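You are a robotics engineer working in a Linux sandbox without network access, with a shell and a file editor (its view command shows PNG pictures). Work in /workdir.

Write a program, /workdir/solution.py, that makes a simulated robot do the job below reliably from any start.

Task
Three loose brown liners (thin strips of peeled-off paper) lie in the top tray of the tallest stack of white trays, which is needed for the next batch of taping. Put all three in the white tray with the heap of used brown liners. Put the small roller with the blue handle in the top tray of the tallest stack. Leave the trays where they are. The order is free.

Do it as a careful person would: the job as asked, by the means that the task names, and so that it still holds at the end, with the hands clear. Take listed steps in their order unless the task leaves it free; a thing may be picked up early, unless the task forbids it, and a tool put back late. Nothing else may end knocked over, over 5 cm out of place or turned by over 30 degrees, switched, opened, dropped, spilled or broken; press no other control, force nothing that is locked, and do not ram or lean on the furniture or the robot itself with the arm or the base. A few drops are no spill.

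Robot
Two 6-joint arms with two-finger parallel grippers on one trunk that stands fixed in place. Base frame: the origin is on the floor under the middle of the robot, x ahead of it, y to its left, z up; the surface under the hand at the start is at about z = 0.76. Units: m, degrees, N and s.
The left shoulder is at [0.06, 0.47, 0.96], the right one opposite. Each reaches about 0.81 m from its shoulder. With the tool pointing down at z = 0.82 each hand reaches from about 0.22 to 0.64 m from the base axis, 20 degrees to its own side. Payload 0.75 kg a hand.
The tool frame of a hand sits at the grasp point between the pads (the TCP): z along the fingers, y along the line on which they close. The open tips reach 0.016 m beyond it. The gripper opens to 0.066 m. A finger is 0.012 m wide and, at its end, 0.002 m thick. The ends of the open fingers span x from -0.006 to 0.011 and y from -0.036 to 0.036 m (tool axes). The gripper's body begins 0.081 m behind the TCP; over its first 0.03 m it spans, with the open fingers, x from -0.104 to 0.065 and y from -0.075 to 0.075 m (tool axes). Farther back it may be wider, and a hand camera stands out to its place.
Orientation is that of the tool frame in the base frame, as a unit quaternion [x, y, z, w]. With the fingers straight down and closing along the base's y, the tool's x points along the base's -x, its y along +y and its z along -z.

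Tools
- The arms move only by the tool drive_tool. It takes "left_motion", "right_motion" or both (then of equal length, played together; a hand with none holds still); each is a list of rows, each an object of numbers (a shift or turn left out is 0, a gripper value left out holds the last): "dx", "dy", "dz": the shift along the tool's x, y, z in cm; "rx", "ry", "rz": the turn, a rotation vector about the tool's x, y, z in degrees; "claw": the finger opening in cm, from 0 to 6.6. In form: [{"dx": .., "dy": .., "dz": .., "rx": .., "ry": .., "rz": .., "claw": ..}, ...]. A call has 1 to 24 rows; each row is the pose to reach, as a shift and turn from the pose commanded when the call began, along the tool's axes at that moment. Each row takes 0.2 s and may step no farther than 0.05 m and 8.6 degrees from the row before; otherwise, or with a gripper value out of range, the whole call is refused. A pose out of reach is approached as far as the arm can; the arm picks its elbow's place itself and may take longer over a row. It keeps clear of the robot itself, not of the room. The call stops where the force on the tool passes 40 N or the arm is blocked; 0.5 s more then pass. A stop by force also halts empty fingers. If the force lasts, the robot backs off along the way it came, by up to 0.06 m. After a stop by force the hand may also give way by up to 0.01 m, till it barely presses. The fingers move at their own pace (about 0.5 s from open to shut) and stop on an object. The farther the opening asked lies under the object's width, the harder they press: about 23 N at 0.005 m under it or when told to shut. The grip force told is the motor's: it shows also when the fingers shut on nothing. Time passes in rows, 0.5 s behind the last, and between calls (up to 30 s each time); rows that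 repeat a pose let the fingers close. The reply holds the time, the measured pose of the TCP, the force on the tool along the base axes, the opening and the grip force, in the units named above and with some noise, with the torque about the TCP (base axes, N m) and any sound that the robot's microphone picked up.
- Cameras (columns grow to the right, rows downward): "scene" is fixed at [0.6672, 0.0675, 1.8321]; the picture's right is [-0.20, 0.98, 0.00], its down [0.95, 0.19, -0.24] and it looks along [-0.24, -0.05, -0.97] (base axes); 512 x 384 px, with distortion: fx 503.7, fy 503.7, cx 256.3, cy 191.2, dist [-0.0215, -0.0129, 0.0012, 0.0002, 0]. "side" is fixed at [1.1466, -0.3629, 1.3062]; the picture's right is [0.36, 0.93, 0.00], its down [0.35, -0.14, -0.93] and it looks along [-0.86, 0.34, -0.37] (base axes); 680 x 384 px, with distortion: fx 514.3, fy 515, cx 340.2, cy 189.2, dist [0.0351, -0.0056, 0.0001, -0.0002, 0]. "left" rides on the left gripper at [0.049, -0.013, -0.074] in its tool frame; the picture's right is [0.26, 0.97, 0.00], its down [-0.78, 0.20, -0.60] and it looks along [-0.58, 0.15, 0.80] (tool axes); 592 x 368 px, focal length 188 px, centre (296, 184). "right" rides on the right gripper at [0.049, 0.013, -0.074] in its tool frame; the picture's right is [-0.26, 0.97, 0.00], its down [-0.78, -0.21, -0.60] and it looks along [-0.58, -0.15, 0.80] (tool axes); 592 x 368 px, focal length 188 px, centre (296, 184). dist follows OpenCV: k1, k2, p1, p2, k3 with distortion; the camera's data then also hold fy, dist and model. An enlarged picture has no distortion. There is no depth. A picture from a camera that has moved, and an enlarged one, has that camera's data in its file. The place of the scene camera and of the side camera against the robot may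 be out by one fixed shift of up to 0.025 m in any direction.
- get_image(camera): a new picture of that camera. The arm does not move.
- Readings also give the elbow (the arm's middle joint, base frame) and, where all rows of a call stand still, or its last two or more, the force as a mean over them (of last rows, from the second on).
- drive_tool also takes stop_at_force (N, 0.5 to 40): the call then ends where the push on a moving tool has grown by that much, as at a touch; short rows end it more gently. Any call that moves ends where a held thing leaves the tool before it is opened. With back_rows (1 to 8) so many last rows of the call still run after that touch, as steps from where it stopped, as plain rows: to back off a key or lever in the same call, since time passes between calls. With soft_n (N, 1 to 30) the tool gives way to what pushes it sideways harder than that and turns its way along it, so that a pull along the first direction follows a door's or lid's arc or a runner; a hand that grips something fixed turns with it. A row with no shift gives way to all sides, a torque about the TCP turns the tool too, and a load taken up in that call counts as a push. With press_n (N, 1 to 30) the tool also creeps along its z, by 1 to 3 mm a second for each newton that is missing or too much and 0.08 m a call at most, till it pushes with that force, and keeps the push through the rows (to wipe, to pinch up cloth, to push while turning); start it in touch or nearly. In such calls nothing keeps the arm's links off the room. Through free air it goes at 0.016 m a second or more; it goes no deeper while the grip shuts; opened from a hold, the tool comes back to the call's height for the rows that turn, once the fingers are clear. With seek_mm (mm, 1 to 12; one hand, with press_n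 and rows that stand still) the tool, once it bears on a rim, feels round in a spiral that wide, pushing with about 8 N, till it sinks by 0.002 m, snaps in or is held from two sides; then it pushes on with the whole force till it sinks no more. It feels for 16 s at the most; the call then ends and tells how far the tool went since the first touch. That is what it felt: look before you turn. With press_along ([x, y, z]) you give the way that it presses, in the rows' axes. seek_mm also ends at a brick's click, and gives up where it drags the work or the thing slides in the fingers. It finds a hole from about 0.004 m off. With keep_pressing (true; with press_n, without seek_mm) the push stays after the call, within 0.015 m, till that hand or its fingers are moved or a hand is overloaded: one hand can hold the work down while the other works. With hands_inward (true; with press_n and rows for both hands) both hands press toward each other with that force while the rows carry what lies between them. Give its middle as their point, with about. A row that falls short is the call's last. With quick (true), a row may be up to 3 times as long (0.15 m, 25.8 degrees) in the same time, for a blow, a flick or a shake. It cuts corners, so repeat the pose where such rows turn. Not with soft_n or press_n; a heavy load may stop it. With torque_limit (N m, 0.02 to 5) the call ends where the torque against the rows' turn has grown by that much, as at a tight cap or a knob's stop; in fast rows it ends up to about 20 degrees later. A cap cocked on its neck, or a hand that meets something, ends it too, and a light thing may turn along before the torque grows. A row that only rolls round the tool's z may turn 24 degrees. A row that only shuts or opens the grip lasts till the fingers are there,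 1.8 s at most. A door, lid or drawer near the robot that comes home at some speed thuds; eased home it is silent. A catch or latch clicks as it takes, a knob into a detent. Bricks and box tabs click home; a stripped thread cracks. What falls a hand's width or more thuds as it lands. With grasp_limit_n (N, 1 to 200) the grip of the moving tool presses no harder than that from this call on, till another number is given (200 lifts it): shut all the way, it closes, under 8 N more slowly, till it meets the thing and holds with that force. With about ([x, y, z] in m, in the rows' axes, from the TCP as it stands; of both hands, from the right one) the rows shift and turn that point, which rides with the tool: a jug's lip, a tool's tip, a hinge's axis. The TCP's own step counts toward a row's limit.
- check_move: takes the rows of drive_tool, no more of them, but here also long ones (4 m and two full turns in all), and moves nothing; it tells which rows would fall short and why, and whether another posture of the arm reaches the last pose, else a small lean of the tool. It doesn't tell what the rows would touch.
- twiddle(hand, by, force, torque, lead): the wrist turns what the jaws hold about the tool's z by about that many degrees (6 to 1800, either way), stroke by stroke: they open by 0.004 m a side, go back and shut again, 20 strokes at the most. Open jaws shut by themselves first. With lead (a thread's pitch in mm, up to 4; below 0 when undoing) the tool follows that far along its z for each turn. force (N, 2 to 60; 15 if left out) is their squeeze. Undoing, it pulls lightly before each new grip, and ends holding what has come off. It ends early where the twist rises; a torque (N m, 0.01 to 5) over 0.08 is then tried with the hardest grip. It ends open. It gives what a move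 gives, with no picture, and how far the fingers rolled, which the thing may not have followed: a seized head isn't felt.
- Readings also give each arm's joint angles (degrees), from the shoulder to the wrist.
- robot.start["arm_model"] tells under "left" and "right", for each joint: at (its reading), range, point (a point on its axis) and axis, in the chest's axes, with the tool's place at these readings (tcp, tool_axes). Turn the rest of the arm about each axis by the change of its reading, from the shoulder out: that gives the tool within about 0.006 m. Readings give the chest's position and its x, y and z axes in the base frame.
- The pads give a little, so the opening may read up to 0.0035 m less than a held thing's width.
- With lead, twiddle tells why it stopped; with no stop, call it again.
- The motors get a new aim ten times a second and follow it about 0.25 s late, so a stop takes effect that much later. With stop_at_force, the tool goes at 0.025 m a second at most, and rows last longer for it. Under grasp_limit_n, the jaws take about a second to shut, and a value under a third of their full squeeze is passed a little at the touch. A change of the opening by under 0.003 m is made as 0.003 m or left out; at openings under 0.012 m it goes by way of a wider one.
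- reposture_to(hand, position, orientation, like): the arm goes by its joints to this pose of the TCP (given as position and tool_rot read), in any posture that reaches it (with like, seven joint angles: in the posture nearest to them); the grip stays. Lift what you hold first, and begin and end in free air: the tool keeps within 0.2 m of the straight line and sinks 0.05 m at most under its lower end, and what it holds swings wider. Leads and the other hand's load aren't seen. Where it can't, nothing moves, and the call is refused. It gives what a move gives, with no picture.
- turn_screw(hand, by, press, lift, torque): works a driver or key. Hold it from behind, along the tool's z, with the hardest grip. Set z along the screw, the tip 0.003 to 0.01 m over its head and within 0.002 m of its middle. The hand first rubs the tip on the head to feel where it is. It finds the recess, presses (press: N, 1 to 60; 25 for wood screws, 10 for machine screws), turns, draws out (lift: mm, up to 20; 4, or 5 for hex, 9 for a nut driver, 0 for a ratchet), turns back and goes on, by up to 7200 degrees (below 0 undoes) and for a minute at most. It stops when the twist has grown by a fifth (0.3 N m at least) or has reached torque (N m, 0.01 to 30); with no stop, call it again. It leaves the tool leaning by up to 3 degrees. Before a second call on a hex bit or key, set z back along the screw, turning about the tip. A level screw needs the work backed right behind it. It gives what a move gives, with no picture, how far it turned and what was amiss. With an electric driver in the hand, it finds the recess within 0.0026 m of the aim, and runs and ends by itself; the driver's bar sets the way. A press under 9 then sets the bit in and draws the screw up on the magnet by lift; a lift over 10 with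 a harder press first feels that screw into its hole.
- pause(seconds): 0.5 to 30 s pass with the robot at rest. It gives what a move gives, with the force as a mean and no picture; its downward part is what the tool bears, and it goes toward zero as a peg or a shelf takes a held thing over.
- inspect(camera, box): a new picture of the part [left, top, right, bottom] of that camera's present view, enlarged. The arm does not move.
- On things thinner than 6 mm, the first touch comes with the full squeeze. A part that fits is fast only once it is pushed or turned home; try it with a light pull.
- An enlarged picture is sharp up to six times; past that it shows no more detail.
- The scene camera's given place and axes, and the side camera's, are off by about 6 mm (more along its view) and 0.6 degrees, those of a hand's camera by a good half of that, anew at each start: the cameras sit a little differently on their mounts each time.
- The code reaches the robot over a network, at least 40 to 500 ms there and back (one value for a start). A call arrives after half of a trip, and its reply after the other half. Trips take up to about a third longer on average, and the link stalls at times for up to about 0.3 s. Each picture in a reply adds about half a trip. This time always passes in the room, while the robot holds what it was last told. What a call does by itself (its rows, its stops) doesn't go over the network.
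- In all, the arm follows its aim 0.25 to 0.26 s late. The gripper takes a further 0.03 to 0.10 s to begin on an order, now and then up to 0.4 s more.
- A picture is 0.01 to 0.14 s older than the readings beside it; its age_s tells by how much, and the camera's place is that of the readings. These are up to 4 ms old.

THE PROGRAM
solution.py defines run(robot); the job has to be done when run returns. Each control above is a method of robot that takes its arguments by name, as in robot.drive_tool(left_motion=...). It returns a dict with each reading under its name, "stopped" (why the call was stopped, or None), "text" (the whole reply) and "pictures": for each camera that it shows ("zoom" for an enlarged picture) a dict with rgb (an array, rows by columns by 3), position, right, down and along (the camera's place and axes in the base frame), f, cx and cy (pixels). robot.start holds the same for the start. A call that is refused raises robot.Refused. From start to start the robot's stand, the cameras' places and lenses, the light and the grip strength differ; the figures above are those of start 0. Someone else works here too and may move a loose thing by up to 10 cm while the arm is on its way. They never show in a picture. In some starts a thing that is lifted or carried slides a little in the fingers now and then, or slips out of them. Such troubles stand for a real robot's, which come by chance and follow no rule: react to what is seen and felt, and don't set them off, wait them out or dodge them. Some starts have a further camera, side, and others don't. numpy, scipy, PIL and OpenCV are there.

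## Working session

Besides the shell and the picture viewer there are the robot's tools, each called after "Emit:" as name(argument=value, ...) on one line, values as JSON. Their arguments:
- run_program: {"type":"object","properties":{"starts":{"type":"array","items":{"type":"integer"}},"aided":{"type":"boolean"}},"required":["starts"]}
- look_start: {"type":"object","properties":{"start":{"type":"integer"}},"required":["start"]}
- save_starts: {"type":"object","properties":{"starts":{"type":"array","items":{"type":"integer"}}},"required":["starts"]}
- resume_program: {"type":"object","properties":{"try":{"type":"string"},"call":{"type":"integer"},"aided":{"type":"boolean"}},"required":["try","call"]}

Start 0 reads:
t: 0.0
left_position: [0.3001, 0.1887, 1.1355]
left_tool_rot: [0.0, 1.0, 0.005, -0.004]
left_contact_force: [0.4, 0.1, 0.1]
left_torque: [0.08, 0.04, 0.0]
left_finger_gap: 0.0659
left_grasp_force: 0.0
left_joint angles: [49.5, 4.7, 0.0, 69.6, 0.0, 106.5, 49.5]
left_elbow: [0.114, 0.4061, 1.254]
right_position: [0.2863, -0.046, 1.0474]
right_tool_rot: [0.0, 1.0, -0.007, -0.003]
right_contact_force: [0.4, 0.9, -0.6]
right_torque: [-0.02, -0.02, -0.02]
right_finger_gap: 0.0659
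right_grasp_force: 0.1
right_joint angles: [61.9, 26.5, 0.0, 54.9, 0.0, 99.5, 61.9]
right_elbow: [0.1481, -0.3049, 1.2019]
chest position: [-0.0001, -0.0, 0.9601]
chest axes: [[1.0, 0.0, 0.0], [0.0, 1.0, 0.0], [0.0, 0.0, 1.0]]
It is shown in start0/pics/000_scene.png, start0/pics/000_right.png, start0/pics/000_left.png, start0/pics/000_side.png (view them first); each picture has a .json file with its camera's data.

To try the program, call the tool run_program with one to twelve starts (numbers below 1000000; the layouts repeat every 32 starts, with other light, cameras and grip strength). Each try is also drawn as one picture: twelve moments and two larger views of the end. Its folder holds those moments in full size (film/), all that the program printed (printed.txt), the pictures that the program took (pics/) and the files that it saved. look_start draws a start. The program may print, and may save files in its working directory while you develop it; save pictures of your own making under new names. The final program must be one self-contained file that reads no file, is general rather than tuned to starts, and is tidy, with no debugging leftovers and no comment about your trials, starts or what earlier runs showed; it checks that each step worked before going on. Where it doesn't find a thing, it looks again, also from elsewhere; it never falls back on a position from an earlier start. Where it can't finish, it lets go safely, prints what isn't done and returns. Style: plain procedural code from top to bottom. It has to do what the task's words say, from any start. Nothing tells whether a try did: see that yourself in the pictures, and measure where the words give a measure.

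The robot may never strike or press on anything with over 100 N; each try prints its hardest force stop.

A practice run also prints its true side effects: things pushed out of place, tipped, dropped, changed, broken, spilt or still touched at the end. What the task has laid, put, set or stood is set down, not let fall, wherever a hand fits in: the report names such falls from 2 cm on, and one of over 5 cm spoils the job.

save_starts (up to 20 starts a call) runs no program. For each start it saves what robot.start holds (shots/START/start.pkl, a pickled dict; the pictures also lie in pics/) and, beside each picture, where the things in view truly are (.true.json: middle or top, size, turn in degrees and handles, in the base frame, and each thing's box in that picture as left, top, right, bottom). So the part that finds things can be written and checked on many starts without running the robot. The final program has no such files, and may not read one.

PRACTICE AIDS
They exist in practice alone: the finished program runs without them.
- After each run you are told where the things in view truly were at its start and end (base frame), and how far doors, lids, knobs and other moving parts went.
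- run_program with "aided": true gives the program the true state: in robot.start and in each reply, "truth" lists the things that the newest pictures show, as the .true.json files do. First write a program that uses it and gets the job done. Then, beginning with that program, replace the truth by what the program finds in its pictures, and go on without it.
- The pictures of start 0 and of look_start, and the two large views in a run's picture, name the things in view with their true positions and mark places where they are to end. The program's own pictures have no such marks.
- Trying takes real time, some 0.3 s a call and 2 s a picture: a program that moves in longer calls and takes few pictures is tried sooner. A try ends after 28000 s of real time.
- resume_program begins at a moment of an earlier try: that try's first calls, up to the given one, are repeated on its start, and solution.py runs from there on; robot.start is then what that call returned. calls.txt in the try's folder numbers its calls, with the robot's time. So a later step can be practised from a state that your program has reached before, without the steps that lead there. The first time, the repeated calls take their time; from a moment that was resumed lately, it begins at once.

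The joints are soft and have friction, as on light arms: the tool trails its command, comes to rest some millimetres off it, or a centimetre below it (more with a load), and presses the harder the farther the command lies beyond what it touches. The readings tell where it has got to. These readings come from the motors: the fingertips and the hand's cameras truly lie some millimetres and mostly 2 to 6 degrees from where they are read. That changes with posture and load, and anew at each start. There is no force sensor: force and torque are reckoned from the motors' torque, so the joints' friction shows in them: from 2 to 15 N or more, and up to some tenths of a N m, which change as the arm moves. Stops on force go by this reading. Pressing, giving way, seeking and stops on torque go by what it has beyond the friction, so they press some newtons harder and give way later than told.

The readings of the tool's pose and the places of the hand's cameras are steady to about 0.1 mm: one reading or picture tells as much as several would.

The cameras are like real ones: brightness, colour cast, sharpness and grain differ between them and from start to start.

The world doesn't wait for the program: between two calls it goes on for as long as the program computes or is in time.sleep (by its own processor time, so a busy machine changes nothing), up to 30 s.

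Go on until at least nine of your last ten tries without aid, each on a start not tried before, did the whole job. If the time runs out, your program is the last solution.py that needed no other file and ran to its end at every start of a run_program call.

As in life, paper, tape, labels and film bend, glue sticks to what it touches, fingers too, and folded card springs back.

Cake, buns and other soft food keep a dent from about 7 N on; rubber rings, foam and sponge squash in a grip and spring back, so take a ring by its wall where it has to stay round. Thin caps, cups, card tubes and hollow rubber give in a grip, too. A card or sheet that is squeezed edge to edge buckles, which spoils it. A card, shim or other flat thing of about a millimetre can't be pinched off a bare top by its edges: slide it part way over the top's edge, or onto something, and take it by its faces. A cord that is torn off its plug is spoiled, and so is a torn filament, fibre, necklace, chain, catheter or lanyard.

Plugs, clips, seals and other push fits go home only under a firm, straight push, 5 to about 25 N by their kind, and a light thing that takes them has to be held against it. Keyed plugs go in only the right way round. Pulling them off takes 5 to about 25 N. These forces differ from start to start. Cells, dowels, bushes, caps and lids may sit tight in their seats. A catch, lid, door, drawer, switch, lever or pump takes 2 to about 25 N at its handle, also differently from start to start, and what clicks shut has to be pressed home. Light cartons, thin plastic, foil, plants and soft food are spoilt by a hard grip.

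```bash
cd /workdir; ls -laR . | head -50; cat start0/pics/*.json; nproc; python3 -V
```

```text
.:
total 16
drwxr-xr-x  4 agent agent 4096 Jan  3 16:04 .
drwxr-xr-x 22 root  root  4096 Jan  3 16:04 ..
drwxr-xr-x  2 agent agent 4096 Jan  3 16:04 pics
drwxr-xr-x  3 agent agent 4096 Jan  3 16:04 start0

./pics:
total 8
drwxr-xr-x 2 agent agent 4096 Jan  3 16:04 .
drwxr-xr-x 4 agent agent 4096 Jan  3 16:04 ..

./start0:
total 12
drwxr-xr-x 3 agent agent 4096 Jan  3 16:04 .
drwxr-xr-x 4 agent agent 4096 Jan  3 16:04 ..
drwxr-xr-x 2 agent agent 4096 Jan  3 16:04 pics

./start0/pics:
total 1396
drwxr-xr-x 2 agent agent   4096 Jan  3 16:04 .
drwxr-xr-x 3 agent agent   4096 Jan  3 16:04 ..
-rw-r--r-- 1 agent agent    197 Jan  1  1970 000_left.json
-rw-r--r-- 1 agent agent 331353 Jan  1  1970 000_left.png
-rw-r--r-- 1 agent agent    200 Jan  1  1970 000_right.json
-rw-r--r-- 1 agent agent 350764 Jan  1  1970 000_right.png
-rw-r--r-- 1 agent agent    276 Jan  1  1970 000_scene.json
-rw-r--r-- 1 agent agent 328297 Jan  1  1970 000_scene.png
-rw-r--r-- 1 agent agent    274 Jan  1  1970 000_side.json
-rw-r--r-- 1 agent agent 386339 Jan  1  1970 000_side.png
{"position": [0.2514, 0.1752, 1.2109], "right": [-0.2564, 0.9665, 0.0131], "down": [0.7806, 0.199, 0.5926], "along": [0.5701, 0.1621, -0.8054], "f": 187.9, "cx": 296.0, "cy": 184.0, "age_s": 0.021}{"position": [0.2383, -0.0332, 1.121], "right": [0.2556, 0.9666, -0.0143], "down": [0.7796, -0.1973, 0.5944], "along": [0.5718, -0.1631, -0.8041], "f": 187.9, "cx": 296.0, "cy": 184.0, "age_s": 0.041}{"position": [0.6672, 0.0675, 1.8321], "right": [-0.1977, 0.9803, 0.0], "down": [0.9515, 0.1919, -0.2405], "along": [-0.2358, -0.0475, -0.9706], "f": 503.7, "cx": 256.3, "cy": 191.2, "fy": 503.7, "dist": [-0.0215, -0.0129, 0.0012, 0.0002, 0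], "model": "radial", "age_s": 0.04}{"position": [1.1466, -0.3629, 1.3062], "right": [0.365, 0.931, 0.0], "down": [0.3456, -0.1355, -0.9285], "along": [-0.8645, 0.339, -0.3712], "f": 514.3, "cx": 340.2, "cy": 189.2, "fy": 515.0, "dist": [0.0351, -0.0056, 0.0001, -0.0002, 0], "model": "radial", "age_s": 0.028}2
Python 3.13.15
```

View /workdir/start0/pics/000_scene.png

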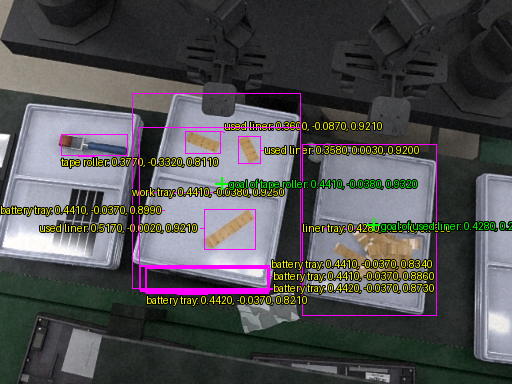

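View /workdir/start0/pics/000_right.png

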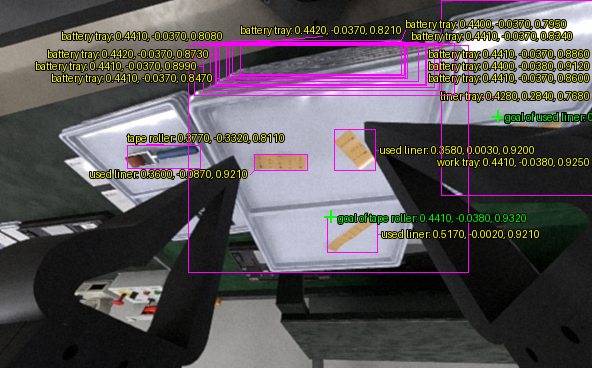

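View /workdir/start0/pics/000_left.png

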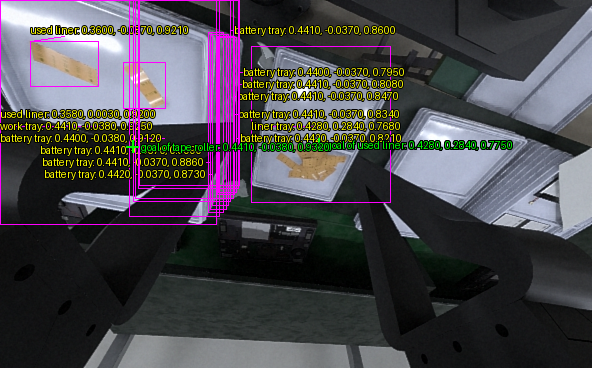

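View /workdir/start0/pics/000_side.png

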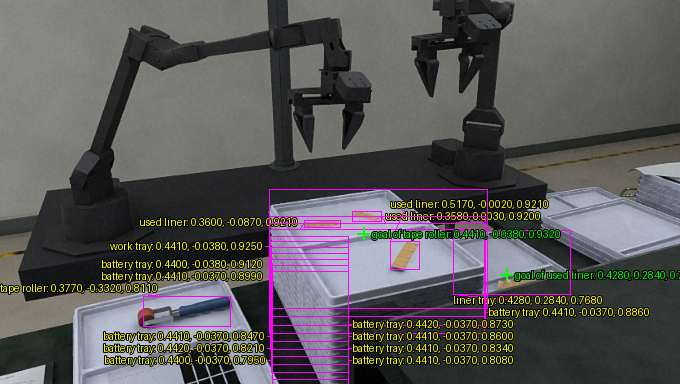

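Emit:
save_starts(starts=[0,1,2,3,4,5,6,7,8,9,10,11,12,13,14,15])

```text
shots/0: start.pkl, pics/000_scene.true.json, pics/000_right.true.json, pics/000_left.true.json, pics/000_side.true.json
shots/1: start.pkl, pics/000_scene.true.json, pics/000_right.true.json, pics/000_left.true.json, pics/000_side.true.json
shots/2: start.pkl, pics/000_scene.true.json, pics/000_right.true.json, pics/000_left.true.json, pics/000_side.true.json
shots/3: start.pkl, pics/000_scene.true.json, pics/000_right.true.json, pics/000_left.true.json, pics/000_side.true.json
shots/4: start.pkl, pics/000_scene.true.json, pics/000_right.true.json, pics/000_left.true.json, pics/000_side.true.json
shots/5: start.pkl, pics/000_scene.true.json, pics/000_right.true.json, pics/000_left.true.json, pics/000_side.true.json
shots/6: start.pkl, pics/000_scene.true.json, pics/000_right.true.json, pics/000_left.true.json, pics/000_side.true.json
shots/7: start.pkl, pics/000_scene.true.json, pics/000_right.true.json, pics/000_left.true.json, pics/000_side.true.json
shots/8: start.pkl, pics/000_scene.true.json, pics/000_right.true.json, pics/000_left.true.json, pics/000_side.true.json
shots/9: start.pkl, pics/000_scene.true.json, pics/000_right.true.json, pics/000_left.true.json, pics/000_side.true.json
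shots/10: start.pkl, pics/000_scene.true.json, pics/000_right.true.json, pics/000_left.true.json, pics/000_side.true.json
shots/11: start.pkl, pics/000_scene.true.json, pics/000_right.true.json, pics/000_left.true.json, pics/000_side.true.json
shots/12: start.pkl, pics/000_scene.true.json, pics/000_right.true.json, pics/000_left.true.json, pics/000_side.true.json
shots/13: start.pkl, pics/000_scene.true.json, pics/000_right.true.json, pics/000_left.true.json, pics/000_side.true.json
shots/14: start.pkl, pics/000_scene.true.json, pics/000_right.true.json, pics/000_left.true.json, pics/000_side.true.json
shots/15: start.pkl, pics/000_scene.true.json, pics/000_right.true.json, pics/000_left.true.json, pics/000_side.true.json
```

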